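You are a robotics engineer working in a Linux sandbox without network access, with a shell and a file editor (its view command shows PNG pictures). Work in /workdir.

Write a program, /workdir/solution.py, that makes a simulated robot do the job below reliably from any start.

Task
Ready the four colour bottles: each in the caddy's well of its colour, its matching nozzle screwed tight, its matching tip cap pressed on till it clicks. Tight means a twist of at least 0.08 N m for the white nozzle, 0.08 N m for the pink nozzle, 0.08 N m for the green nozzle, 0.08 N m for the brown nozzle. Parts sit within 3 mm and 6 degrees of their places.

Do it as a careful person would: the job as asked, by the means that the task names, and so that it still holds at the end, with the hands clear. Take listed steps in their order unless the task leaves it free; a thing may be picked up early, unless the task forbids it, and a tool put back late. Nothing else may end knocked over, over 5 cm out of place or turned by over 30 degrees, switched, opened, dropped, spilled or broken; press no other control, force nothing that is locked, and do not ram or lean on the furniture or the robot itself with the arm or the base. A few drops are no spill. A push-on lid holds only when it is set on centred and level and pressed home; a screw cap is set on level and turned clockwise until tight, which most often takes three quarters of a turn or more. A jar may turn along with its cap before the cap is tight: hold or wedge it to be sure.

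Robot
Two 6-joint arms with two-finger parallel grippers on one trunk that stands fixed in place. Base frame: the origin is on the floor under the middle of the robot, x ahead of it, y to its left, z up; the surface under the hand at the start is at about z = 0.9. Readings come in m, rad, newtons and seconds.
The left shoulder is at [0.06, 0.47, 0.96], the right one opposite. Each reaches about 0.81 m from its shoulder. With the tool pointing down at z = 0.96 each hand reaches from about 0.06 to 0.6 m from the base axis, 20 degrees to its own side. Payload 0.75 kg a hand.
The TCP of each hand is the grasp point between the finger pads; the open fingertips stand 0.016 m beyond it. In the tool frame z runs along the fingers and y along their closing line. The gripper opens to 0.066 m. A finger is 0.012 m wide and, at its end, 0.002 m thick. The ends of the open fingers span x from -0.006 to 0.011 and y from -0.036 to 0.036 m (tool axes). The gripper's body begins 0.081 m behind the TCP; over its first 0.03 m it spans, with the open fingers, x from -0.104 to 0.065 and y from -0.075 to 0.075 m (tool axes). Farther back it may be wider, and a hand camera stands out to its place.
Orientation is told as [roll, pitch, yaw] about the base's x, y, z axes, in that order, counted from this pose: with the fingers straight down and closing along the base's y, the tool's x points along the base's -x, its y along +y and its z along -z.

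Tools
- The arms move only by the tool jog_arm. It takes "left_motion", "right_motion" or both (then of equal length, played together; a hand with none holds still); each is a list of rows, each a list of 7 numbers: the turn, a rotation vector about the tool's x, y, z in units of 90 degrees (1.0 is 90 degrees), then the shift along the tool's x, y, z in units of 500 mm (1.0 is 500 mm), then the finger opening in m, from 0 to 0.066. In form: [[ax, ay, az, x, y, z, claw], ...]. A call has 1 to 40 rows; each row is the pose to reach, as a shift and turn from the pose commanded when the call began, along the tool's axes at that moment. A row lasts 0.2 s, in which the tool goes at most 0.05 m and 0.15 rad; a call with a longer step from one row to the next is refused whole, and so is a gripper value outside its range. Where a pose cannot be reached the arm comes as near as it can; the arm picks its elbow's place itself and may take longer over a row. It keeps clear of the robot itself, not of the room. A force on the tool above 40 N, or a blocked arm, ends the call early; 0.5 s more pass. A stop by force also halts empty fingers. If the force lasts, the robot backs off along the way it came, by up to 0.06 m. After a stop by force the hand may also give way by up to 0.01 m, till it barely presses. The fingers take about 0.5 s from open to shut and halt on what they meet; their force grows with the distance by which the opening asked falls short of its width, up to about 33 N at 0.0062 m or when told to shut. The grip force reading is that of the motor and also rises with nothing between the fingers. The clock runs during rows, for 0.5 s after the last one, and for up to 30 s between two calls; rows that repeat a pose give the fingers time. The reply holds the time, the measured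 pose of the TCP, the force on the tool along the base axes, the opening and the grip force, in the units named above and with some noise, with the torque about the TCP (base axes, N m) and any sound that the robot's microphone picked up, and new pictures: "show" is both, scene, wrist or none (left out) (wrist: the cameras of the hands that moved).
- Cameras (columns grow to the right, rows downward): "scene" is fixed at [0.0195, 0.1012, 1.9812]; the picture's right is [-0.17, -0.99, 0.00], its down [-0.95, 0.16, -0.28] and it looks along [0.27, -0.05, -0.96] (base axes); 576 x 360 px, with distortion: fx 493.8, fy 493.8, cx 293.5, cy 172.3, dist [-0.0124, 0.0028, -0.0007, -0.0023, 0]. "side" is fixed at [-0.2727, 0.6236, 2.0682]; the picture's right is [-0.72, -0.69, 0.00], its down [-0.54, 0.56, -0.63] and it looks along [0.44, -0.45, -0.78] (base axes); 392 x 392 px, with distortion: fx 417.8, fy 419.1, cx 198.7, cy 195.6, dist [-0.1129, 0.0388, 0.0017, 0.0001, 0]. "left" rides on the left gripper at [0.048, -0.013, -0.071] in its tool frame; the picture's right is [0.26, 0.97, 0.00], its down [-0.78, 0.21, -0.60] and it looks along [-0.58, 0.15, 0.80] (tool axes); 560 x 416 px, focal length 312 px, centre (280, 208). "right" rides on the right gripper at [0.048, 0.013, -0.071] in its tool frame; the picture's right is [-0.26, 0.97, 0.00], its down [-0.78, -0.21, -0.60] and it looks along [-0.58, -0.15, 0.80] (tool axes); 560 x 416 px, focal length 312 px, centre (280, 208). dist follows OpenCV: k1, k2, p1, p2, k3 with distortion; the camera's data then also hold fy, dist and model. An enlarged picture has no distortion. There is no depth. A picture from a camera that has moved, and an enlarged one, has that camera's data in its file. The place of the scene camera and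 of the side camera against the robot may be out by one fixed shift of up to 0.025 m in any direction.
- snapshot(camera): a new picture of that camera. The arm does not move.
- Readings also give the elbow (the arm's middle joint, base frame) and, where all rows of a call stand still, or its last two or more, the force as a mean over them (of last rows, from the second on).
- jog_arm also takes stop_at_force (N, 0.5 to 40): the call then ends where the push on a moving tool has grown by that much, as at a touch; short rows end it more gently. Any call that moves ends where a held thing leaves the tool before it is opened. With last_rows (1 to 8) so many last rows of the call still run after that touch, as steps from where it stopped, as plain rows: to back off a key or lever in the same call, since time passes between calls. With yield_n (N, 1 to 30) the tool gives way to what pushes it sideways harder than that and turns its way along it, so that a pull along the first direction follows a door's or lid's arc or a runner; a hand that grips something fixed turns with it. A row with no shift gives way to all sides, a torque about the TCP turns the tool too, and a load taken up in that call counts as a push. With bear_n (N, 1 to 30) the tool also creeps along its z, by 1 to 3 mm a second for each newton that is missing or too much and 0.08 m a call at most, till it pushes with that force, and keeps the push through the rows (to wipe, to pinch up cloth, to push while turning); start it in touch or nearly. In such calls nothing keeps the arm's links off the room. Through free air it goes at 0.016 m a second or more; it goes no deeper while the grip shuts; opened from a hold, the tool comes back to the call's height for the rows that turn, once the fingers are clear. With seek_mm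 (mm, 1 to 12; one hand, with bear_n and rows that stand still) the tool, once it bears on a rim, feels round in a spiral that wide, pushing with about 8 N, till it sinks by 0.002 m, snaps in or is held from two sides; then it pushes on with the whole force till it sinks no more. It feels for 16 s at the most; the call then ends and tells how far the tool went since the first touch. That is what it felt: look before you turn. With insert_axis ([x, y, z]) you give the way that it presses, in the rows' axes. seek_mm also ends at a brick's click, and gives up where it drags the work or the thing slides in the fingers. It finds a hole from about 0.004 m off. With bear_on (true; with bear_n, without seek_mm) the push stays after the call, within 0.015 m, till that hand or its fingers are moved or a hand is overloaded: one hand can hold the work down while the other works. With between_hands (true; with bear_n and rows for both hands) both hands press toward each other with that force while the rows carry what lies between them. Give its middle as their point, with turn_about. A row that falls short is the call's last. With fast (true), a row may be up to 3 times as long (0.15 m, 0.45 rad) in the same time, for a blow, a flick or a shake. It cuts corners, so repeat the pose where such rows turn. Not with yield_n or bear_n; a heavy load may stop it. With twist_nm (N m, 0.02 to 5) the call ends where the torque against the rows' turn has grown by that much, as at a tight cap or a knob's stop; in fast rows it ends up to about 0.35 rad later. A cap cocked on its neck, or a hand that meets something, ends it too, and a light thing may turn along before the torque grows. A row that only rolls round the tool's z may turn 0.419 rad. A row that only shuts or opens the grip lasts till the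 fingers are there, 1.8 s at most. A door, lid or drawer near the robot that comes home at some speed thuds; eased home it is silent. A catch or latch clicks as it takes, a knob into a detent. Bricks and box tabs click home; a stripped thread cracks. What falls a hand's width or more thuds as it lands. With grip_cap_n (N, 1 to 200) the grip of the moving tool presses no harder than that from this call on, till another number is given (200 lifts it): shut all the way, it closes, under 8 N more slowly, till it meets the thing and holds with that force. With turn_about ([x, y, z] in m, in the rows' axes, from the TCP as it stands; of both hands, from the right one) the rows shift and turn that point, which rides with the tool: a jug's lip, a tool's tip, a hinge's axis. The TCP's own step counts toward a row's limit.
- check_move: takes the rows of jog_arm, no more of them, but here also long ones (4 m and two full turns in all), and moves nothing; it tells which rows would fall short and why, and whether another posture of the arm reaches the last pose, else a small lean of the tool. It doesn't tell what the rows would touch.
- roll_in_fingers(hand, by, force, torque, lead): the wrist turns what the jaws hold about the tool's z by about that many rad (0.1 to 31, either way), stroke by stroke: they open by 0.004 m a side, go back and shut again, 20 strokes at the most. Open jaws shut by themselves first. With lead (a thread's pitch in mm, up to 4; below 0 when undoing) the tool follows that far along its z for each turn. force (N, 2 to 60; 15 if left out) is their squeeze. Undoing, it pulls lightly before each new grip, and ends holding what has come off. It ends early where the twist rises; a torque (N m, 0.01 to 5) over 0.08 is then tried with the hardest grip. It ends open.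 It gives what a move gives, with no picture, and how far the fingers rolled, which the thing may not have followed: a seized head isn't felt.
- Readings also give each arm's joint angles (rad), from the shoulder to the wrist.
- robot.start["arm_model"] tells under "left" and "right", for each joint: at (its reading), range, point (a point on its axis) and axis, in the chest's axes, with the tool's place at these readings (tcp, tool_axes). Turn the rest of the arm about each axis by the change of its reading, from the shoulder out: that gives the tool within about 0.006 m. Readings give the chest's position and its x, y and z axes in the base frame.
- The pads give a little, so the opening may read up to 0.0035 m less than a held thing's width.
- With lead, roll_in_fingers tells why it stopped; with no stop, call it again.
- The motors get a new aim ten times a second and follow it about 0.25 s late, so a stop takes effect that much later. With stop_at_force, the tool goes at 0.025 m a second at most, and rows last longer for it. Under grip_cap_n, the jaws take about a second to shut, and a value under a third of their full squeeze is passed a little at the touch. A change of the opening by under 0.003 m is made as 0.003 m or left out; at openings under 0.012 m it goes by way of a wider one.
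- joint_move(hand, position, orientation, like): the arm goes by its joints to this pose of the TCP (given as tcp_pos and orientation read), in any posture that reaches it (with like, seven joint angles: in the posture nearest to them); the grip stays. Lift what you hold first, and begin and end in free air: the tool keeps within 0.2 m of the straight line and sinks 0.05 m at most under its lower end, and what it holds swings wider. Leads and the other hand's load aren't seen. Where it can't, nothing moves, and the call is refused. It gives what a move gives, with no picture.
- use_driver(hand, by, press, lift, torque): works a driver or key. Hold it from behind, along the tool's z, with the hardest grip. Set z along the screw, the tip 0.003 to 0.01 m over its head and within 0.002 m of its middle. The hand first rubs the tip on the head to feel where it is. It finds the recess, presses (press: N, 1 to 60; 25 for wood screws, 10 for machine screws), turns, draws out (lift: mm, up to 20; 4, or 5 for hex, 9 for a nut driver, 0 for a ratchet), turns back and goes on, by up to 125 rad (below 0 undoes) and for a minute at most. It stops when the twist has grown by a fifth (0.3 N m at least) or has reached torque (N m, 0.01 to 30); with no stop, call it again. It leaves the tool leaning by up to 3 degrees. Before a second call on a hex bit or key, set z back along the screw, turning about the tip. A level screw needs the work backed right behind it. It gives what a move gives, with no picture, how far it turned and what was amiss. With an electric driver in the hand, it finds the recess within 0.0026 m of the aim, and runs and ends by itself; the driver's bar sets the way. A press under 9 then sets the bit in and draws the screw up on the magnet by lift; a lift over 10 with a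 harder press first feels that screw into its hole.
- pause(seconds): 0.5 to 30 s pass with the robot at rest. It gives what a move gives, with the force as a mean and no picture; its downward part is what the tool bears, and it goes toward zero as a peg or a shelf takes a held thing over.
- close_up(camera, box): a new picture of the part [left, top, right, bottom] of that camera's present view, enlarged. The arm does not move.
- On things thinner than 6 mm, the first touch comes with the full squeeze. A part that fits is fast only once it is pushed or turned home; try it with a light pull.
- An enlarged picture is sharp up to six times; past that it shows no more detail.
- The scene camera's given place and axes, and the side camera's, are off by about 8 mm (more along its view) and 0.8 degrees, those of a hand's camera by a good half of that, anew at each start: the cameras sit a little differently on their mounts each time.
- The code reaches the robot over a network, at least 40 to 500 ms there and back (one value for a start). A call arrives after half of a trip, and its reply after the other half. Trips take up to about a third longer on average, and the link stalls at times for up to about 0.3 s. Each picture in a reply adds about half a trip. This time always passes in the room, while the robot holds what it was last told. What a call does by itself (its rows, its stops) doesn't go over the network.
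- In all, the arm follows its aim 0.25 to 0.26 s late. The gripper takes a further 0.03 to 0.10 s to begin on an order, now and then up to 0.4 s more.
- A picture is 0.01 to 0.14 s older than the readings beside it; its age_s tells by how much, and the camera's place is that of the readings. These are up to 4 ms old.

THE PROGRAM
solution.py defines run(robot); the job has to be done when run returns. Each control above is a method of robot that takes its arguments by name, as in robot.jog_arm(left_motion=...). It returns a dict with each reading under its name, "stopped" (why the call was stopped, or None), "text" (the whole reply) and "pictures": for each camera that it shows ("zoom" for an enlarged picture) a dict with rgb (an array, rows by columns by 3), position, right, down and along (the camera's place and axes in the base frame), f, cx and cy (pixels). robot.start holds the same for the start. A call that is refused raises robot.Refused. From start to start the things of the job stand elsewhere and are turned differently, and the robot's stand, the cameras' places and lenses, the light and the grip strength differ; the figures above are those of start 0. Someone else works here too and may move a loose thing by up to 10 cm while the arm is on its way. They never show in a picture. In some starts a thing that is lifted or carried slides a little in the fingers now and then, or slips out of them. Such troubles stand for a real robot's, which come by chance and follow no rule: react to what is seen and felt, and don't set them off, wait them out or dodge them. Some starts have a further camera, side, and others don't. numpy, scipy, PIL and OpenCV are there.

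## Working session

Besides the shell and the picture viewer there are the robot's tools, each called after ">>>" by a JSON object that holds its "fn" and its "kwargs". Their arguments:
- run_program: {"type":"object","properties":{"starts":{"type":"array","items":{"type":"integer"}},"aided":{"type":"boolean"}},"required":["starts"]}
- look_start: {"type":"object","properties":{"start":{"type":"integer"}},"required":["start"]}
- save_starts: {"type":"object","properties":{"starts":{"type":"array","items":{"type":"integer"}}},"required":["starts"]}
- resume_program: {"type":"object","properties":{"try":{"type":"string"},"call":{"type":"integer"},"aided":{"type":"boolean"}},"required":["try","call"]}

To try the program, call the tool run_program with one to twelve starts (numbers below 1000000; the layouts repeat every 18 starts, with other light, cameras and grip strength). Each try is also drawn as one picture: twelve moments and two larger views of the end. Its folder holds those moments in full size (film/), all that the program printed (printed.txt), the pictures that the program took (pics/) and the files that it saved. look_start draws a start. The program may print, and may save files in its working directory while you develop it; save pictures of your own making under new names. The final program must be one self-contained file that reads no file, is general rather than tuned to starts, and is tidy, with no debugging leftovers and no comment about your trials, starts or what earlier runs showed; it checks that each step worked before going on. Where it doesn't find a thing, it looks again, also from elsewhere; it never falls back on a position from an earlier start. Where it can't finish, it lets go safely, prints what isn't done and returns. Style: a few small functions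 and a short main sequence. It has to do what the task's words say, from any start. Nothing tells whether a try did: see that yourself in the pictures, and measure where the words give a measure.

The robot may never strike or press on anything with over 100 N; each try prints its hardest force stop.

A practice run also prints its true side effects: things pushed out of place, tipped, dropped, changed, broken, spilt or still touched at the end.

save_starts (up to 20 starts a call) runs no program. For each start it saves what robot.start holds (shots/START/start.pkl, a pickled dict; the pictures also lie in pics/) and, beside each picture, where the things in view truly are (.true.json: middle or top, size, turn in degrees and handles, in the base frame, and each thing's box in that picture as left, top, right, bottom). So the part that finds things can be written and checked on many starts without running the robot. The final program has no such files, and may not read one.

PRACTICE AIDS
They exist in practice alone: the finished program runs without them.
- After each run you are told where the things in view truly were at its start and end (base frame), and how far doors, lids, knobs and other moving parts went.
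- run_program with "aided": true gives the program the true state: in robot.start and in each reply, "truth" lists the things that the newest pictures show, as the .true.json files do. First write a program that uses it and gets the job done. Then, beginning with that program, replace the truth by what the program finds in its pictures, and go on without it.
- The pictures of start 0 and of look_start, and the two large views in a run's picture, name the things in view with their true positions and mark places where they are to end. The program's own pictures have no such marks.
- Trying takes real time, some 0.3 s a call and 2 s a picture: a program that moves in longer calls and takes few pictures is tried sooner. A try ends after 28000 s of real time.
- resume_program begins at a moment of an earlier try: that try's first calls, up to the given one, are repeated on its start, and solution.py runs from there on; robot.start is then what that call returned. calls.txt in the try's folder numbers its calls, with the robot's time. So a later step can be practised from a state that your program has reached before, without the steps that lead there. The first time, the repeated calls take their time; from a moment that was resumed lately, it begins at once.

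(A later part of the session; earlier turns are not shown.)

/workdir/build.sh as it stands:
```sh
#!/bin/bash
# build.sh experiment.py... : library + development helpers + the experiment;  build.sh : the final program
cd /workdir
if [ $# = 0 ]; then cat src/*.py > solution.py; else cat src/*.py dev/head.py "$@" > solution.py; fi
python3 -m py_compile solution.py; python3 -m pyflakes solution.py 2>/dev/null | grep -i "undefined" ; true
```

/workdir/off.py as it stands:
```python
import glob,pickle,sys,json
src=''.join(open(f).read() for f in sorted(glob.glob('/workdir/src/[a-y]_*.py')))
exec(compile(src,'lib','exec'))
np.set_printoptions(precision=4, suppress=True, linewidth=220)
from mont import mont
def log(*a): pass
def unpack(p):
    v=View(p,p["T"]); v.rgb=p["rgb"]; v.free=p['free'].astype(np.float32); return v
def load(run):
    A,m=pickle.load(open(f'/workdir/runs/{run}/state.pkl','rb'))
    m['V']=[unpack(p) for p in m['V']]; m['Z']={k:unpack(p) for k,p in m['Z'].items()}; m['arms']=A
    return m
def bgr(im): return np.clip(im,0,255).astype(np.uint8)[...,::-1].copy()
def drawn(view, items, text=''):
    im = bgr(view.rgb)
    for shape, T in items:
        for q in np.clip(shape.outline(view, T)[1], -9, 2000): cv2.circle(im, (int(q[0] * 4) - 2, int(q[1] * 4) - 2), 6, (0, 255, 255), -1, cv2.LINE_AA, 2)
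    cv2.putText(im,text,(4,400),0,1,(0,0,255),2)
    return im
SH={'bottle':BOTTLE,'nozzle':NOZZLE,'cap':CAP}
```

>>> {"fn": "run_program", "kwargs": {"starts": [100,101,102,103,104,105,106,107,108,109,110,111]}}

```text
start 100: the program ran to its end; ended at 1653 s after 721 calls; force stops 0; side effects: none; picture: runs/056_start100/film.png
truly, at the start (base frame, m): colour caddy middle [0.424, -0.042, 0.921], turned -92.0 degrees; white squeeze bottle middle [0.45, 0.19, 0.967], turned -100.0 degrees; pink squeeze bottle middle [0.36, 0.19, 0.967], turned -92.0 degrees; green squeeze bottle middle [0.365, 0.266, 0.967], turned 54.0 degrees; brown squeeze bottle middle [0.439, 0.257, 0.967], turned 107.0 degrees; white nozzle middle [0.372, -0.357, 0.923], turned 89.0 degrees; pink nozzle middle [0.326, -0.299, 0.923], turned 142.0 degrees; green nozzle middle [0.497, -0.333, 0.915], turned -131.0 degrees; brown nozzle middle [0.437, -0.31, 0.93], turned -90.0 degrees; white tip cap middle [0.396, -0.293, 0.914], turned -35.0 degrees; pink tip cap middle [0.297, -0.386, 0.906], turned -28.0 degrees; green tip cap middle [0.541, -0.277, 0.906], turned -111.0 degrees; brown tip cap middle [0.408, -0.359, 0.914], turned 81.0 degrees; nozzle board middle [0.405, -0.335, 0.907], turned -90.0 degrees; digital scale tare button middle [0.594, 0.43, 0.919], slid to -0.0 (shut 0.0, open 0.002); bottle board middle [0.405, 0.235, 0.904], turned -90.0 degrees
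truly, at the end (base frame, m): colour caddy middle [0.423, -0.042, 0.921], turned -92.0 degrees; white squeeze bottle middle [0.434, 0.06, 0.971], turned -114.0 degrees; pink squeeze bottle middle [0.432, -0.008, 0.971], turned -94.0 degrees; green squeeze bottle middle [0.429, -0.076, 0.971], turned 63.0 degrees; brown squeeze bottle middle [0.426, -0.145, 0.971], turned 140.0 degrees; white nozzle middle [0.434, 0.06, 1.041], turned 43.0 degrees; pink nozzle middle [0.432, -0.008, 1.041], turned 18.0 degrees; green nozzle middle [0.429, -0.076, 1.041], turned 10.0 degrees; brown nozzle middle [0.426, -0.145, 1.041], turned -84.0 degrees; white tip cap middle [0.434, 0.06, 1.062], turned -155.0 degrees; pink tip cap middle [0.432, -0.008, 1.062], turned 179.0 degrees; green tip cap middle [0.541, -0.277, 0.906], turned -111.0 degrees; brown tip cap middle [0.426, -0.145, 1.062], turned -138.0 degrees; nozzle board middle [0.405, -0.335, 0.907], turned -90.0 degrees; nozzle cap middle [0.604, -0.582, 1.061], turned -70.0 degrees; bottle board middle [0.405, 0.235, 0.904], turned -90.0 degrees
truly, parts that move: digital scale tare button slides from 0 (shut) to 2 (open) mm: -0 at the start, -0 to -0 on the way, -0 at the end
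the right arm was stopped in row 1 (right hand): the held thing left the tool; the commanded pose is now the measured one
there is no way to move the green tip cap
there is no way to move the green tip cap
there is no way to move the green tip cap
there is no way to move the green tip cap
there is no way to move the green tip cap
there is no way to move the green tip cap
there is no way to move the green tip cap
there is no way to move the green tip cap
there is no way to move the green tip cap
Not done: green tip cap

start 101: the program ran to its end; ended at 1756 s after 707 calls; force stops 0; side effects: none; picture: runs/056_start101/film.png
truly, at the start (base frame, m): colour caddy middle [0.396, 0.075, 0.921], turned -88.0 degrees; white squeeze bottle middle [0.4, 0.29, 0.967], turned -100.0 degrees; pink squeeze bottle middle [0.31, 0.29, 0.967], turned -92.0 degrees; green squeeze bottle middle [0.31, 0.38, 0.967], turned -84.0 degrees; brown squeeze bottle middle [0.4, 0.38, 0.967], turned -76.0 degrees; white nozzle middle [0.395, -0.26, 0.93], turned -90.0 degrees; pink nozzle middle [0.509, -0.383, 0.915], turned 179.0 degrees; green nozzle middle [0.513, -0.229, 0.915], turned -82.0 degrees; brown nozzle middle [0.387, -0.21, 0.93], turned -90.0 degrees; white tip cap middle [0.315, -0.21, 0.917], turned -90.0 degrees; pink tip cap middle [0.277, 0.021, 0.906], turned 106.0 degrees; green tip cap middle [0.28, -0.426, 0.906], turned 12.0 degrees; brown tip cap middle [0.315, -0.26, 0.917], turned -90.0 degrees; nozzle board middle [0.355, -0.235, 0.907], turned -90.0 degrees; colour bottle leaflet middle [0.576, 0.053, 1.033], turned -91.0 degrees; bottle board middle [0.355, 0.335, 0.904], turned -90.0 degrees
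truly, at the end (base frame, m): colour caddy middle [0.395, 0.074, 0.921], turned -88.0 degrees; white squeeze bottle middle [0.399, 0.176, 0.971], turned -113.0 degrees; pink squeeze bottle middle [0.401, 0.109, 0.971], turned -96.0 degrees; green squeeze bottle middle [0.404, 0.04, 0.971], turned -177.0 degrees; brown squeeze bottle middle [0.406, -0.027, 0.971], turned -89.0 degrees; white nozzle middle [0.399, 0.176, 1.041], turned -56.0 degrees; pink nozzle middle [0.401, 0.109, 1.041], turned 7.0 degrees; green nozzle middle [0.404, 0.04, 1.041], turned -127.0 degrees; brown nozzle middle [0.406, -0.027, 1.041], turned 133.0 degrees; white tip cap middle [0.399, 0.176, 1.062], turned -57.0 degrees; pink tip cap middle [0.401, 0.109, 1.062], turned -163.0 degrees; green tip cap middle [0.404, 0.04, 1.062], turned 179.0 degrees; brown tip cap middle [0.406, -0.027, 1.062], turned -167.0 degrees; nozzle cap middle [0.554, -0.482, 1.061], turned -70.0 degrees; bottle board middle [0.355, 0.335, 0.904], turned -90.0 degrees; titanium dioxide bottle middle [0.554, -0.482, 0.975], turned -70.0 degrees
truly, parts that move: digital scale tare button slides from 0 (shut) to 2 (open) mm: -0 at the start, -0 to -0 on the way, -0 at the end
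the left arm was stopped in row 3 (left hand): the held thing left the tool; the commanded pose is now the measured one
All four bottles are ready.

start 102: the program ran to its end; ended at 1481 s after 745 calls; force stops 0; side effects: none; picture: runs/056_start102/film.png
truly, at the start (base frame, m): colour caddy middle [0.493, 0.004, 0.921], turned -97.0 degrees; white squeeze bottle middle [0.5, 0.24, 0.967], turned -100.0 degrees; pink squeeze bottle middle [0.41, 0.24, 0.967], turned -92.0 degrees; green squeeze bottle middle [0.41, 0.33, 0.967], turned -84.0 degrees; brown squeeze bottle middle [0.481, 0.313, 0.967], turned -158.0 degrees; white nozzle middle [0.495, -0.31, 0.93], turned -90.0 degrees; pink nozzle middle [0.496, -0.211, 0.923], turned -140.0 degrees; green nozzle middle [0.522, -0.501, 0.915], turned 23.0 degrees; brown nozzle middle [0.487, -0.26, 0.93], turned -90.0 degrees; white tip cap middle [0.415, -0.26, 0.917], turned -90.0 degrees; pink tip cap middle [0.385, 0.156, 0.906], turned 150.0 degrees; green tip cap middle [0.577, -0.41, 0.906], turned -105.0 degrees; brown tip cap middle [0.44, -0.311, 0.914], turned 62.0 degrees; nozzle board middle [0.455, -0.285, 0.907], turned -90.0 degrees; bottle board middle [0.455, 0.285, 0.904], turned -90.0 degrees; colour bottle leaflet middle [0.686, -0.013, 1.033], turned -91.0 degrees
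truly, at the end (base frame, m): colour caddy middle [0.493, 0.004, 0.921], turned -97.0 degrees; white squeeze bottle middle [0.513, 0.105, 0.971], turned -114.0 degrees; pink squeeze bottle middle [0.504, 0.037, 0.971], turned 176.0 degrees; green squeeze bottle middle [0.495, -0.03, 0.971], turned -49.0 degrees; brown squeeze bottle middle [0.487, -0.098, 0.971], turned -112.0 degrees; white nozzle middle [0.513, 0.105, 1.041], turned 64.0 degrees; pink nozzle middle [0.504, 0.037, 1.041], turned -8.0 degrees; green nozzle middle [0.495, -0.03, 1.041], turned 23.0 degrees; brown nozzle middle [0.487, -0.098, 1.041], turned 19.0 degrees; white tip cap middle [0.513, 0.105, 1.062], turned -167.0 degrees; pink tip cap middle [0.504, 0.037, 1.062], turned -179.0 degrees; green tip cap middle [0.495, -0.03, 1.062], turned -179.0 degrees; brown tip cap middle [0.487, -0.098, 1.062], turned 177.0 degrees; bottle board middle [0.455, 0.285, 0.904], turned -90.0 degrees; nozzle board middle [0.454, -0.285, 0.907], turned -90.0 degrees; nozzle cap middle [0.654, -0.532, 1.061], turned -70.0 degrees
truly, parts that move: digital scale tare button slides from 0 (shut) to 2 (open) mm: -0 at the start, -0 to -0 on the way, -0 at the end
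the white nozzle is no longer where it was
All four bottles are ready.

start 103: the program ran to its end; ended at 1527 s after 658 calls; force stops 0; side effects: none; picture: runs/056_start103/film.png
truly, at the start (base frame, m): colour caddy middle [0.392, 0.061, 0.921], turned -114.0 degrees; white squeeze bottle middle [0.43, 0.286, 0.967], turned -140.0 degrees; pink squeeze bottle middle [0.355, 0.288, 0.967], turned -94.0 degrees; green squeeze bottle middle [0.359, 0.378, 0.967], turned -86.0 degrees; brown squeeze bottle middle [0.449, 0.375, 0.967], turned -78.0 degrees; white nozzle middle [0.411, -0.256, 0.923], turned 180.0 degrees; pink nozzle middle [0.558, -0.39, 0.915], turned 48.0 degrees; green nozzle middle [0.537, -0.262, 0.915], turned 120.0 degrees; brown nozzle middle [0.437, -0.21, 0.93], turned -90.0 degrees; white tip cap middle [0.374, -0.19, 0.914], turned -173.0 degrees; pink tip cap middle [0.479, -0.225, 0.914], turned -37.0 degrees; green tip cap middle [0.333, -0.279, 0.914], turned 5.0 degrees; brown tip cap middle [0.371, -0.239, 0.914], turned -25.0 degrees; nozzle board middle [0.405, -0.235, 0.907], turned -90.0 degrees; colour bottle leaflet middle [0.631, 0.03, 1.033], turned -90.0 degrees; bottle board middle [0.402, 0.332, 0.904], turned -92.0 degrees
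truly, at the end (base frame, m): colour caddy middle [0.392, 0.061, 0.921], turned -114.0 degrees; white squeeze bottle middle [0.438, 0.151, 0.971], turned -76.0 degrees; pink squeeze bottle middle [0.412, 0.089, 0.971], turned -99.0 degrees; green squeeze bottle middle [0.384, 0.027, 0.971], turned -163.0 degrees; brown squeeze bottle middle [0.357, -0.035, 0.971], turned -157.0 degrees; white nozzle middle [0.438, 0.151, 1.041], turned 113.0 degrees; pink nozzle middle [0.412, 0.089, 1.041], turned 40.0 degrees; green nozzle middle [0.384, 0.027, 1.041], turned -27.0 degrees; brown nozzle middle [0.357, -0.035, 1.041], turned -175.0 degrees; white tip cap middle [0.374, -0.189, 0.915], turned 97.0 degrees; pink tip cap middle [0.412, 0.089, 1.062], turned -123.0 degrees; green tip cap middle [0.384, 0.027, 1.062], turned 168.0 degrees; brown tip cap middle [0.357, -0.035, 1.062], turned -85.0 degrees; bottle board middle [0.402, 0.332, 0.904], turned -92.0 degrees; nozzle cap middle [0.604, -0.482, 1.061], turned -70.0 degrees; nozzle board middle [0.405, -0.235, 0.907], turned -90.0 degrees
truly, parts that move: digital scale tare button slides from 0 (shut) to 2 (open) mm: -0 at the start, -0 to -0 on the way, -0 at the end
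the pink tip cap is no longer where it was
there is no way to move the white tip cap
there is no way to move the white tip cap
there is no way to move the white tip cap
there is no way to move the white tip cap
there is no way to move the white tip cap
there is no way to move the white tip cap
there is no way to move the white tip cap
there is no way to move the white tip cap
there is no way to move the white tip cap
Not done: white tip cap

start 104: the program ran to its end; ended at 1476 s after 695 calls; force stops 0; side effects: none; picture: runs/056_start104/film.png
truly, at the start (base frame, m): colour caddy middle [0.348, -0.09, 0.921], turned -86.0 degrees; white squeeze bottle middle [0.38, 0.159, 0.967], turned -84.0 degrees; pink squeeze bottle middle [0.31, 0.14, 0.967], turned -92.0 degrees; green squeeze bottle middle [0.31, 0.23, 0.967], turned -84.0 degrees; brown squeeze bottle middle [0.4, 0.23, 0.967], turned -76.0 degrees; white nozzle middle [0.341, -0.439, 0.923], turned -115.0 degrees; pink nozzle middle [0.428, -0.307, 0.923], turned -173.0 degrees; green nozzle middle [0.276, -0.417, 0.911], turned -16.0 degrees; brown nozzle middle [0.403, -0.37, 0.93], turned -93.0 degrees; white tip cap middle [0.329, -0.355, 0.914], turned -102.0 degrees; pink tip cap middle [0.266, -0.172, 0.906], turned 180.0 degrees; green tip cap middle [0.34, -0.493, 0.914], turned -133.0 degrees; brown tip cap middle [0.366, -0.364, 0.914], turned 176.0 degrees; nozzle board middle [0.37, -0.394, 0.907], turned -93.0 degrees; digital scale tare button middle [0.544, 0.38, 0.919], slid to -0.0 (shut 0.0, open 0.002); digital scale middle [0.63, 0.435, 0.909], turned -90.0 degrees
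truly, at the end (base frame, m): colour caddy middle [0.348, -0.091, 0.921], turned -86.0 degrees; white squeeze bottle middle [0.348, 0.012, 0.971], turned 123.0 degrees; pink squeeze bottle middle [0.352, -0.057, 0.971], turned -121.0 degrees; green squeeze bottle middle [0.357, -0.125, 0.971], turned -37.0 degrees; brown squeeze bottle middle [0.361, -0.193, 0.971], turned 86.0 degrees; white nozzle middle [0.348, 0.012, 1.041], turned -118.0 degrees; pink nozzle middle [0.352, -0.057, 1.041], turned 8.0 degrees; green nozzle middle [0.357, -0.125, 1.041], turned 121.0 degrees; brown nozzle middle [0.361, -0.193, 1.041], turned -43.0 degrees; white tip cap middle [0.348, 0.012, 1.062], turned 179.0 degrees; pink tip cap middle [0.352, -0.057, 1.062], turned -146.0 degrees; green tip cap middle [0.357, -0.125, 1.062], turned 158.0 degrees; brown tip cap middle [0.361, -0.193, 1.062], turned -80.0 degrees; nozzle board middle [0.371, -0.392, 0.907], turned -93.0 degrees; nozzle cap middle [0.554, -0.632, 1.061], turned -70.0 degrees; titanium dioxide bottle middle [0.554, -0.632, 0.975], turned -70.0 degrees
truly, parts that move: digital scale tare button slides from 0 (shut) to 2 (open) mm: -0 at the start, -0 to -0 on the way, -0 at the end
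the brown nozzle is not tight yet
the fingers missed the pink tip cap
All four bottles are ready.

start 105: the program ran to its end; ended at 1591 s after 757 calls; force stops 0; side effects: none; picture: runs/056_start105/film.png
truly, at the start (base frame, m): colour caddy middle [0.397, 0.11, 0.921], turned -88.0 degrees; white squeeze bottle middle [0.4, 0.34, 0.967], turned -100.0 degrees; pink squeeze bottle middle [0.31, 0.34, 0.967], turned -92.0 degrees; green squeeze bottle middle [0.31, 0.43, 0.967], turned -84.0 degrees; brown squeeze bottle middle [0.4, 0.43, 0.967], turned -76.0 degrees; white nozzle middle [0.395, -0.21, 0.93], turned -90.0 degrees; pink nozzle middle [0.39, -0.352, 0.911], turned 21.0 degrees; green nozzle middle [0.474, -0.201, 0.915], turned -68.0 degrees; brown nozzle middle [0.387, -0.16, 0.93], turned -90.0 degrees; white tip cap middle [0.315, -0.172, 0.914], turned 90.0 degrees; pink tip cap middle [0.301, 0.057, 0.906], turned 58.0 degrees; green tip cap middle [0.299, -0.033, 0.906], turned -35.0 degrees; brown tip cap middle [0.349, -0.224, 0.914], turned 74.0 degrees; nozzle board middle [0.355, -0.185, 0.907], turned -90.0 degrees; colour bottle leaflet middle [0.577, 0.089, 1.033], turned -85.0 degrees; bottle board middle [0.355, 0.385, 0.904], turned -90.0 degrees
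truly, at the end (base frame, m): colour caddy middle [0.396, 0.11, 0.921], turned -89.0 degrees; white squeeze bottle middle [0.4, 0.212, 0.971], turned -114.0 degrees; pink squeeze bottle middle [0.402, 0.144, 0.971], turned 32.0 degrees; green squeeze bottle middle [0.404, 0.077, 0.971], turned 173.0 degrees; brown squeeze bottle middle [0.406, 0.009, 0.971], turned 134.0 degrees; white nozzle middle [0.4, 0.212, 1.041], turned 88.0 degrees; pink nozzle middle [0.402, 0.144, 1.041], turned 150.0 degrees; green nozzle middle [0.404, 0.077, 1.041], turned -101.0 degrees; brown nozzle middle [0.406, 0.009, 1.041], turned 78.0 degrees; white tip cap middle [0.4, 0.212, 1.062], turned -172.0 degrees; pink tip cap middle [0.402, 0.144, 1.062], turned -164.0 degrees; green tip cap middle [0.404, 0.077, 1.062], turned -164.0 degrees; brown tip cap middle [0.406, 0.009, 1.062], turned -171.0 degrees; bottle board middle [0.355, 0.385, 0.904], turned -90.0 degrees; nozzle cap middle [0.554, -0.432, 1.061], turned -70.0 degrees; titanium dioxide bottle middle [0.554, -0.432, 0.975], turned -70.0 degrees
truly, parts that move: digital scale tare button slides from 0 (shut) to 2 (open) mm: -0 at the start, -0 to -0 on the way, -0 at the end
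All four bottles are ready.

start 106: the program ran to its end; ended at 1451 s after 697 calls; force stops 0; side effects: none; picture: runs/056_start106/film.png
truly, at the start (base frame, m): colour caddy middle [0.375, 0.003, 0.921], turned -104.0 degrees; white squeeze bottle middle [0.399, 0.243, 0.967], turned -98.0 degrees; pink squeeze bottle middle [0.309, 0.24, 0.967], turned -90.0 degrees; green squeeze bottle middle [0.305, 0.33, 0.967], turned -82.0 degrees; brown squeeze bottle middle [0.395, 0.333, 0.967], turned -74.0 degrees; white nozzle middle [0.401, -0.309, 0.93], turned -89.0 degrees; pink nozzle middle [0.246, -0.269, 0.915], turned -22.0 degrees; green nozzle middle [0.363, -0.497, 0.915], turned -142.0 degrees; brown nozzle middle [0.393, -0.259, 0.93], turned -89.0 degrees; white tip cap middle [0.321, -0.26, 0.917], turned -89.0 degrees; pink tip cap middle [0.532, -0.314, 0.906], turned 105.0 degrees; green tip cap middle [0.248, -0.19, 0.907], turned 56.0 degrees; brown tip cap middle [0.321, -0.31, 0.917], turned -89.0 degrees; nozzle board middle [0.361, -0.284, 0.907], turned -89.0 degrees; digital scale tare button middle [0.544, 0.48, 0.919], slid to -0.0 (shut 0.0, open 0.002); bottle board middle [0.352, 0.286, 0.904], turned -88.0 degrees
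truly, at the end (base frame, m): colour caddy middle [0.374, 0.003, 0.921], turned -103.0 degrees; white squeeze bottle middle [0.404, 0.101, 0.971], turned -113.0 degrees; pink squeeze bottle middle [0.389, 0.035, 0.971], turned -115.0 degrees; green squeeze bottle middle [0.372, -0.031, 0.971], turned 173.0 degrees; brown squeeze bottle middle [0.357, -0.098, 0.971], turned -107.0 degrees; white nozzle middle [0.404, 0.101, 1.041], turned 52.0 degrees; pink nozzle middle [0.389, 0.035, 1.041], turned -11.0 degrees; green nozzle middle [0.372, -0.031, 1.041], turned -16.0 degrees; brown nozzle middle [0.357, -0.098, 1.041], turned 127.0 degrees; white tip cap middle [0.404, 0.101, 1.062], turned -150.0 degrees; pink tip cap middle [0.389, 0.035, 1.062], turned -167.0 degrees; green tip cap middle [0.372, -0.031, 1.062], turned 64.0 degrees; brown tip cap middle [0.357, -0.098, 1.062], turned -87.0 degrees; nozzle cap middle [0.554, -0.532, 1.061], turned -70.0 degrees; nozzle board middle [0.359, -0.284, 0.907], turned -90.0 degrees; bottle board middle [0.352, 0.286, 0.904], turned -88.0 degrees
truly, parts that move: digital scale tare button slides from 0 (shut) to 2 (open) mm: -0 at the start, -0 to -0 on the way, -0 at the end
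All four bottles are ready.

start 107: the program ran to its end; ended at 1514 s after 739 calls; force stops 0; side effects: none; picture: runs/056_start107/film.png
truly, at the start (base frame, m): colour caddy middle [0.395, 0.032, 0.921], turned -91.0 degrees; white squeeze bottle middle [0.4, 0.29, 0.967], turned -100.0 degrees; pink squeeze bottle middle [0.31, 0.29, 0.967], turned -92.0 degrees; green squeeze bottle middle [0.31, 0.38, 0.967], turned -84.0 degrees; brown squeeze bottle middle [0.4, 0.38, 0.967], turned -76.0 degrees; white nozzle middle [0.395, -0.26, 0.93], turned -90.0 degrees; pink nozzle middle [0.273, -0.228, 0.923], turned 170.0 degrees; green nozzle middle [0.297, 0.003, 0.915], turned -21.0 degrees; brown nozzle middle [0.387, -0.21, 0.93], turned -90.0 degrees; white tip cap middle [0.35, -0.254, 0.914], turned -25.0 degrees; pink tip cap middle [0.416, -0.384, 0.906], turned 23.0 degrees; green tip cap middle [0.262, -0.049, 0.906], turned -135.0 degrees; brown tip cap middle [0.315, -0.26, 0.917], turned -90.0 degrees; nozzle board middle [0.355, -0.235, 0.907], turned -90.0 degrees; colour bottle leaflet middle [0.573, 0.041, 1.033], turned -87.0 degrees; bottle board middle [0.355, 0.335, 0.904], turned -90.0 degrees
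truly, at the end (base frame, m): colour caddy middle [0.395, 0.031, 0.921], turned -91.0 degrees; white squeeze bottle middle [0.403, 0.133, 0.971], turned -115.0 degrees; pink squeeze bottle middle [0.403, 0.066, 0.971], turned -177.0 degrees; green squeeze bottle middle [0.401, -0.003, 0.971], turned -60.0 degrees; brown squeeze bottle middle [0.4, -0.071, 0.971], turned -79.0 degrees; white nozzle middle [0.403, 0.133, 1.041], turned -120.0 degrees; pink nozzle middle [0.403, 0.066, 1.041], turned -51.0 degrees; green nozzle middle [0.401, -0.003, 1.041], turned -19.0 degrees; brown nozzle middle [0.4, -0.071, 1.041], turned 159.0 degrees; white tip cap middle [0.403, 0.133, 1.062], turned -142.0 degrees; pink tip cap middle [0.403, 0.066, 1.062], turned -164.0 degrees; green tip cap middle [0.401, -0.003, 1.062], turned 167.0 degrees; brown tip cap middle [0.4, -0.071, 1.062], turned -71.0 degrees; nozzle cap middle [0.552, -0.481, 1.061], turned -74.0 degrees; bottle board middle [0.355, 0.335, 0.904], turned -90.0 degrees; titanium dioxide bottle middle [0.552, -0.481, 0.975], turned -74.0 degrees
truly, parts that move: digital scale tare button slides from 0 (shut) to 2 (open) mm: -0 at the start, -0 to -0 on the way, -0 at the end
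the pink nozzle is not tight yet
the white nozzle is no longer where it was
All four bottles are ready.

start 108: the program ran to its end; ended at 1718 s after 733 calls; force stops 0; side effects: none; picture: runs/056_start108/film.png
truly, at the start (base frame, m): colour caddy middle [0.389, -0.008, 0.921], turned -96.0 degrees; white squeeze bottle middle [0.4, 0.24, 0.967], turned -100.0 degrees; pink squeeze bottle middle [0.31, 0.24, 0.967], turned -92.0 degrees; green squeeze bottle middle [0.33, 0.321, 0.967], turned -7.0 degrees; brown squeeze bottle middle [0.4, 0.33, 0.967], turned -76.0 degrees; white nozzle middle [0.395, -0.31, 0.93], turned -90.0 degrees; pink nozzle middle [0.247, -0.298, 0.911], turned -168.0 degrees; green nozzle middle [0.324, -0.461, 0.915], turned 114.0 degrees; brown nozzle middle [0.387, -0.26, 0.93], turned -90.0 degrees; white tip cap middle [0.343, -0.282, 0.914], turned -55.0 degrees; pink tip cap middle [0.265, -0.093, 0.906], turned 117.0 degrees; green tip cap middle [0.478, -0.271, 0.906], turned 74.0 degrees; brown tip cap middle [0.315, -0.31, 0.917], turned -90.0 degrees; nozzle board middle [0.355, -0.285, 0.907], turned -90.0 degrees; colour bottle leaflet middle [0.585, 0.013, 1.033], turned -89.0 degrees; bottle board middle [0.355, 0.285, 0.904], turned -90.0 degrees
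truly, at the end (base frame, m): colour caddy middle [0.388, -0.008, 0.921], turned -96.0 degrees; white squeeze bottle middle [0.406, 0.093, 0.971], turned -160.0 degrees; pink squeeze bottle middle [0.399, 0.025, 0.971], turned -100.0 degrees; green squeeze bottle middle [0.392, -0.042, 0.971], turned 4.0 degrees; brown squeeze bottle middle [0.385, -0.11, 0.971], turned 160.0 degrees; white nozzle middle [0.406, 0.093, 1.041], turned 167.0 degrees; pink nozzle middle [0.399, 0.025, 1.041], turned 54.0 degrees; green nozzle middle [0.392, -0.042, 1.041], turned -9.0 degrees; brown nozzle middle [0.385, -0.11, 1.041], turned -65.0 degrees; white tip cap middle [0.406, 0.093, 1.062], turned -176.0 degrees; pink tip cap middle [0.399, 0.025, 1.062], turned -166.0 degrees; green tip cap middle [0.392, -0.042, 1.062], turned 165.0 degrees; brown tip cap middle [0.385, -0.11, 1.062], turned -79.0 degrees; nozzle cap middle [0.554, -0.532, 1.061], turned -70.0 degrees; nozzle board middle [0.354, -0.286, 0.907], turned -90.0 degrees; bottle board middle [0.355, 0.285, 0.904], turned -90.0 degrees
truly, parts that move: digital scale tare button slides from 0 (shut) to 2 (open) mm: -0 at the start, -0 to -0 on the way, -0 at the end
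All four bottles are ready.

start 109: the program ran to its end; ended at 1838 s after 789 calls; force stops 0; side effects: none; picture: runs/056_start109/film.png
truly, at the start (base frame, m): colour caddy middle [0.39, 0.0, 0.921], turned -90.0 degrees; white squeeze bottle middle [0.398, 0.238, 0.967], turned -103.0 degrees; pink squeeze bottle middle [0.308, 0.243, 0.967], turned -95.0 degrees; green squeeze bottle middle [0.309, 0.309, 0.967], turned -20.0 degrees; brown squeeze bottle middle [0.389, 0.331, 0.967], turned -71.0 degrees; white nozzle middle [0.398, -0.322, 0.93], turned -82.0 degrees; pink nozzle middle [0.382, -0.192, 0.923], turned -56.0 degrees; green nozzle middle [0.284, 0.09, 0.915], turned 98.0 degrees; brown nozzle middle [0.384, -0.273, 0.93], turned -82.0 degrees; white tip cap middle [0.348, -0.278, 0.914], turned -75.0 degrees; pink tip cap middle [0.316, -0.021, 0.906], turned -9.0 degrees; green tip cap middle [0.293, -0.151, 0.906], turned 123.0 degrees; brown tip cap middle [0.289, -0.32, 0.915], turned 49.0 degrees; nozzle board middle [0.355, -0.302, 0.907], turned -82.0 degrees; bottle board middle [0.355, 0.286, 0.904], turned -93.0 degrees; colour bottle leaflet middle [0.578, -0.007, 1.033], turned -86.0 degrees
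truly, at the end (base frame, m): colour caddy middle [0.39, -0.001, 0.921], turned -90.0 degrees; white squeeze bottle middle [0.397, 0.102, 0.971], turned 168.0 degrees; pink squeeze bottle middle [0.397, 0.034, 0.971], turned -140.0 degrees; green squeeze bottle middle [0.396, -0.034, 0.971], turned -16.0 degrees; brown squeeze bottle middle [0.396, -0.102, 0.971], turned -58.0 degrees; white nozzle middle [0.397, 0.102, 1.041], turned 109.0 degrees; pink nozzle middle [0.397, 0.034, 1.041], turned -30.0 degrees; green nozzle middle [0.396, -0.034, 1.041], turned 43.0 degrees; brown nozzle middle [0.396, -0.102, 1.041], turned 163.0 degrees; white tip cap middle [0.397, 0.102, 1.062], turned -176.0 degrees; pink tip cap middle [0.397, 0.034, 1.062], turned -166.0 degrees; green tip cap middle [0.396, -0.034, 1.062], turned 119.0 degrees; brown tip cap middle [0.396, -0.102, 1.062], turned -143.0 degrees; nozzle cap middle [0.554, -0.532, 1.061], turned -70.0 degrees; nozzle board middle [0.355, -0.302, 0.907], turned -82.0 degrees; bottle board middle [0.355, 0.286, 0.904], turned -93.0 degrees
truly, parts that move: digital scale tare button slides from 0 (shut) to 2 (open) mm: -0 at the start, -0 to -0 on the way, -0 at the end
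the left arm was stopped in row 10 (left hand): the held thing left the tool; the commanded pose is now the measured one
the green tip cap is no longer where it was
the green tip cap is no longer where it was
All four bottles are ready.

start 110: the program ran to its end; ended at 1499 s after 709 calls; force stops 0; side effects: none; picture: runs/056_start110/film.png
truly, at the start (base frame, m): colour caddy middle [0.361, 0.068, 0.921], turned 87.0 degrees; white squeeze bottle middle [0.4, 0.29, 0.967], turned -100.0 degrees; pink squeeze bottle middle [0.31, 0.29, 0.967], turned -92.0 degrees; green squeeze bottle middle [0.31, 0.38, 0.967], turned -84.0 degrees; brown squeeze bottle middle [0.4, 0.38, 0.967], turned -76.0 degrees; white nozzle middle [0.395, -0.26, 0.93], turned -90.0 degrees; pink nozzle middle [0.506, -0.206, 0.915], turned 105.0 degrees; green nozzle middle [0.261, 0.009, 0.915], turned -166.0 degrees; brown nozzle middle [0.387, -0.21, 0.93], turned -90.0 degrees; white tip cap middle [0.36, -0.27, 0.914], turned -124.0 degrees; pink tip cap middle [0.257, -0.383, 0.906], turned -121.0 degrees; green tip cap middle [0.471, -0.31, 0.906], turned 132.0 degrees; brown tip cap middle [0.316, -0.242, 0.914], turned -138.0 degrees; nozzle board middle [0.355, -0.235, 0.907], turned -90.0 degrees; colour bottle leaflet middle [0.578, 0.054, 1.033], turned -93.0 degrees; bottle board middle [0.355, 0.335, 0.904], turned -90.0 degrees
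truly, at the end (base frame, m): colour caddy middle [0.361, 0.069, 0.921], turned 87.0 degrees; white squeeze bottle middle [0.348, -0.032, 0.971], turned 148.0 degrees; pink squeeze bottle middle [0.352, 0.035, 0.971], turned -128.0 degrees; green squeeze bottle middle [0.355, 0.104, 0.971], turned 66.0 degrees; brown squeeze bottle middle [0.359, 0.172, 0.971], turned -135.0 degrees; white nozzle middle [0.348, -0.032, 1.041], turned 33.0 degrees; pink nozzle middle [0.352, 0.035, 1.041], turned 53.0 degrees; green nozzle middle [0.355, 0.104, 1.041], turned -22.0 degrees; brown nozzle middle [0.359, 0.172, 1.041], turned 19.0 degrees; white tip cap middle [0.348, -0.032, 1.062], turned -86.0 degrees; pink tip cap middle [0.352, 0.035, 1.062], turned -150.0 degrees; green tip cap middle [0.355, 0.104, 1.062], turned -149.0 degrees; brown tip cap middle [0.359, 0.172, 1.062], turned -160.0 degrees; nozzle cap middle [0.554, -0.482, 1.061], turned -70.0 degrees; bottle board middle [0.355, 0.335, 0.904], turned -90.0 degrees; titanium dioxide bottle middle [0.554, -0.482, 0.975], turned -70.0 degrees
truly, parts that move: digital scale tare button slides from 0 (shut) to 2 (open) mm: -0 at the start, -0 to -0 on the way, -0 at the end
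the pink nozzle is no longer where it was
All four bottles are ready.

start 111: the program ran to its end; ended at 1520 s after 745 calls; force stops 0; side effects: none; picture: runs/056_start111/film.png
truly, at the start (base frame, m): colour caddy middle [0.408, -0.085, 0.921], turned -93.0 degrees; white squeeze bottle middle [0.4, 0.14, 0.967], turned -100.0 degrees; pink squeeze bottle middle [0.31, 0.14, 0.967], turned -92.0 degrees; green squeeze bottle middle [0.31, 0.23, 0.967], turned -84.0 degrees; brown squeeze bottle middle [0.4, 0.23, 0.967], turned -76.0 degrees; white nozzle middle [0.384, -0.42, 0.93], turned -89.0 degrees; pink nozzle middle [0.487, -0.391, 0.915], turned -178.0 degrees; green nozzle middle [0.286, -0.179, 0.915], turned -122.0 degrees; brown nozzle middle [0.376, -0.37, 0.93], turned -89.0 degrees; white tip cap middle [0.336, -0.366, 0.914], turned 92.0 degrees; pink tip cap middle [0.298, -0.106, 0.906], turned 144.0 degrees; green tip cap middle [0.42, -0.616, 0.906], turned -5.0 degrees; brown tip cap middle [0.331, -0.429, 0.914], turned 33.0 degrees; nozzle board middle [0.344, -0.395, 0.907], turned -89.0 degrees; digital scale tare button middle [0.544, 0.38, 0.919], slid to -0.0 (shut 0.0, open 0.002); nozzle cap middle [0.554, -0.632, 1.061], turned -70.0 degrees
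truly, at the end (base frame, m): colour caddy middle [0.408, -0.086, 0.921], turned -93.0 degrees; white squeeze bottle middle [0.42, 0.016, 0.971], turned -105.0 degrees; pink squeeze bottle middle [0.416, -0.052, 0.971], turned -65.0 degrees; green squeeze bottle middle [0.412, -0.12, 0.971], turned -66.0 degrees; brown squeeze bottle middle [0.409, -0.188, 0.971], turned 14.0 degrees; white nozzle middle [0.42, 0.016, 1.041], turned 42.0 degrees; pink nozzle middle [0.416, -0.052, 1.041], turned 2.0 degrees; green nozzle middle [0.412, -0.12, 1.041], turned -73.0 degrees; brown nozzle middle [0.409, -0.188, 1.041], turned -73.0 degrees; white tip cap middle [0.42, 0.016, 1.062], turned 170.0 degrees; pink tip cap middle [0.416, -0.052, 1.062], turned 166.0 degrees; green tip cap middle [0.412, -0.12, 1.062], turned 162.0 degrees; brown tip cap middle [0.409, -0.188, 1.062], turned -107.0 degrees; nozzle board middle [0.344, -0.395, 0.907], turned -89.0 degrees; nozzle cap middle [0.554, -0.632, 1.061], turned -70.0 degrees; titanium dioxide bottle middle [0.554, -0.632, 0.975], turned -70.0 degrees
truly, parts that move: digital scale tare button slides from 0 (shut) to 2 (open) mm: -0 at the start, -0 to -0 on the way, -0 at the end
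the left arm was stopped in row 4 (left hand): the held thing left the tool; the commanded pose is now the measured one
the brown nozzle is no longer where it was
All four bottles are ready.
```

View /workdir/runs/056_start100/film.png

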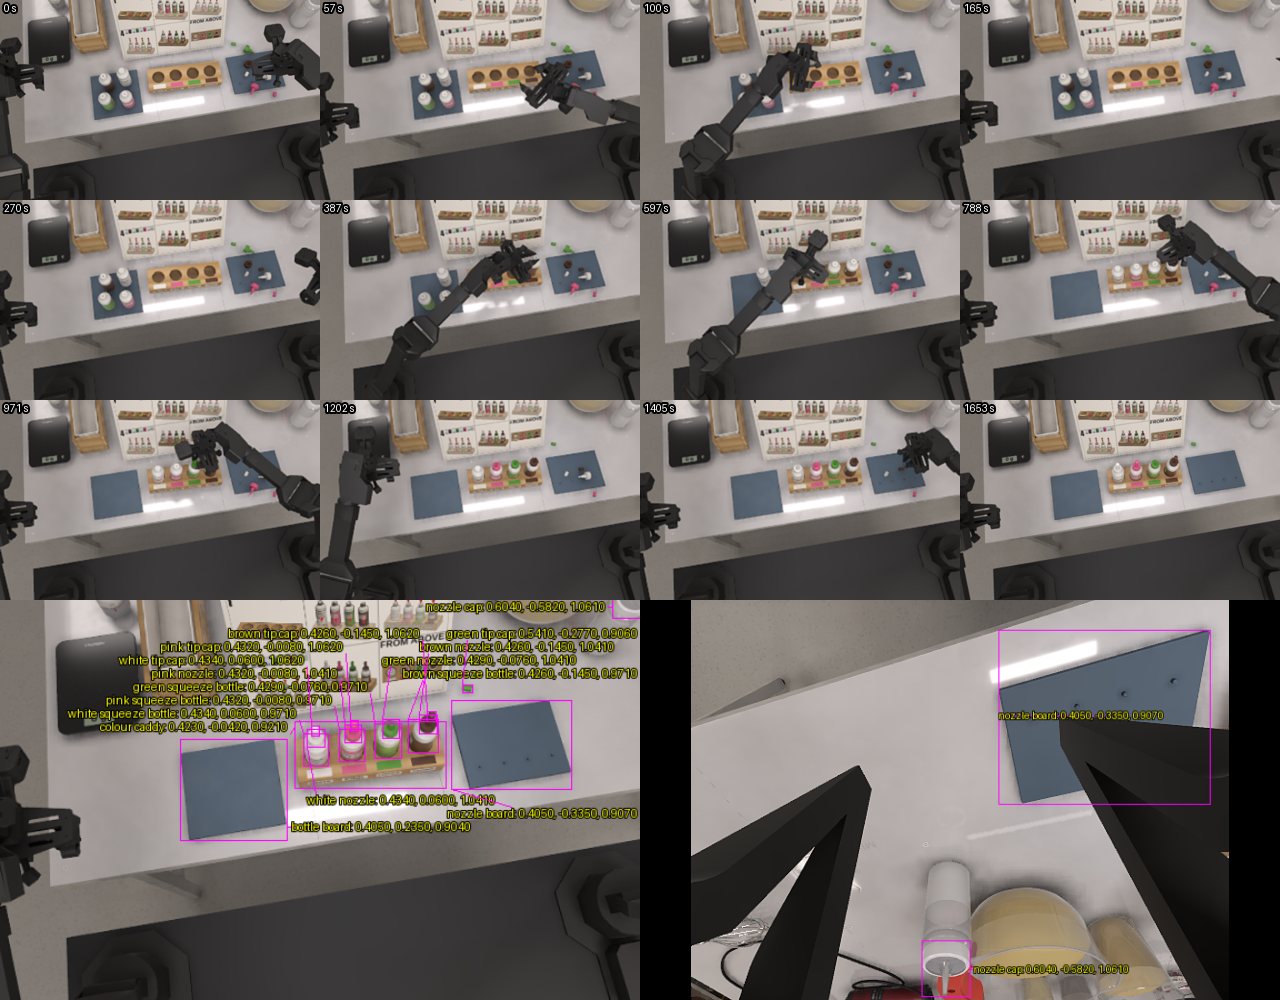

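View /workdir/runs/056_start103/film.png

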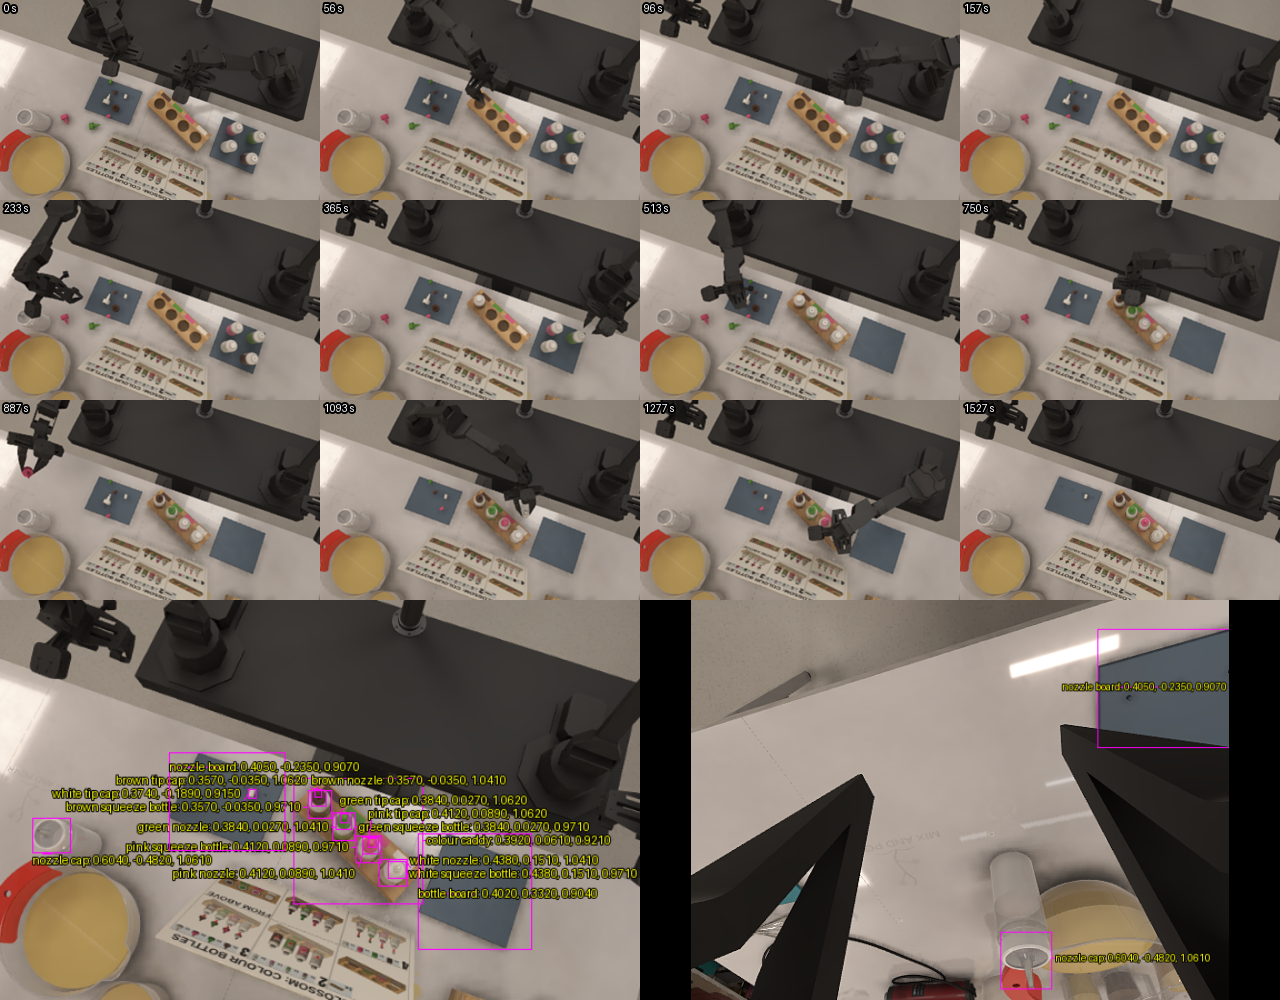

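```bash
cd /workdir; cp solution.py old/solution_056.py; ls runs/056_start100 | head; ls runs/056_start100/pics | wc -l; head -5 runs/056_start100/calls.txt; cat dev/m1.py dev/m2.py dev/an18.py; df -h /workdir | tail -1
```

```text
calls.txt
film
film.png
pics
printed.txt
solution.py
240
1 2.5 s jog_arm
2 6.4 s jog_arm
3 7.9 s jog_arm
4 9.5 s jog_arm
5 11.1 s jog_arm
_run = run
def run(robot):
    try:
        try: _run(Spy(robot))
        except Exception: log(traceback.format_exc()); sys.stdout.write('CRASH at %d\n' % D['calls'])
        sc = D['scene']
        cv2.imwrite('clutter.png', np.dstack([sc.boards * 255, (sc.clutter[0] <= 0) * (sc.clutter[1] - .8) * 600, sc.boards * 0]).astype(np.uint8)[::-1, ::-1])
        sys.stdout.write('undone: %s\n' % [str(p) for p in sc.parts.values() if not p.done])
    except Exception as e: sys.stdout.write('DEV %r\n' % e)
def run(robot):
    robot = Spy(robot); scene = Scene(robot); restore(scene, '/workdir/runs/046_start4/s0747.pkl'); D['scene'] = scene
    global press
    def press(arm, slip):
        tool = arm.tool
        log('lean', angle(tool[:3, 2], -UP) / DEG, arm.side)
        for force in (4, 9, 12) if part.presses < NP else (9, 14, 17, 20, 23, 27, 32):
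            if "snap" not in arm.heard:
                arm.follow([tool] * 3, -UP * force); t = D['truth']['green tip cap']; log('     cap', t['centre'], t['tilt'])
        arm.follow([arm.tool] * 2)
        return "snap" in arm.heard
    part = scene.parts[CAP, 'green']; D['cur'] = str(part); NP = 6
    for k in range(7):
        try: press_top(scene, part); break
        except Trouble as e: log(e)
        except Exception: log(traceback.format_exc()); break
import sys,warnings; sys.path.insert(0,'/workdir'); warnings.simplefilter('ignore')
from off import *
class Rb: Refused=KeyError; start=pickle.load(open('shots/8/start.pkl','rb'))
def scene_at(run,n):
    sc=Scene(Rb); sc.caddy,sc.boards,sc.clutter,_,P,A,_=pickle.load(open(f'runs/{run}/s{n:04d}.pkl','rb'))
    for p in sc.parts.values(): p.__dict__.update(P[str(p)])
    for a,d in zip(sc.arms,A): a.__dict__.update(d)
    return sc
def picture(sc,pts=()):
    im=np.dstack([sc.boards*255,(sc.clutter[0]==0)*(sc.clutter[1]-.8)*500,sc.boards*0]).astype(np.uint8)
    for P,c in pts:
        for i,j in np.array(cells(P)).T.reshape(-1,2): cv2.circle(im,(int(j),int(i)),1,c,-1)
    return im[::-1,::-1].copy()
if __name__=='__main__':
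    sc=scene_at('035_start8',708); p=sc.parts[CAP,'green']; arm,h,rest=plan(sc,p); c,G=best_way(sc,arm,p,p.T,h); print(c,G)
    P,w=bulk(arm,arm.reach(G),h.opening)
    ring=np.array([heading(a)*.03 for a in np.arange(0,6.3,.1)])+[.604,-.582,0]
    a=picture(sc,[(P[P[:,2]<1.1],(0,0,255)),(ring,(255,255,255))])
    sc=scene_at('035_start8',674); p=sc.parts[CAP,'brown']; arm,h,rest=plan(sc,p); c,G=best_way(sc,arm,p,p.T,h); print(c,G)
    P,w=bulk(arm,arm.reach(backed(G)),h.opening)
    b=picture(sc,[(P[P[:,2]<1.],(0,0,255)),(apply(sc.parts[CAP,'white'].T,CAP.points),(255,255,255))])
    cv2.imwrite('v/a.png',np.vstack([a,b]))
/dev/vda        252G   14G   68G  17% /
```

```bash
cd /workdir && ./build.sh dev/m1.py
```

```text
(no output)
```

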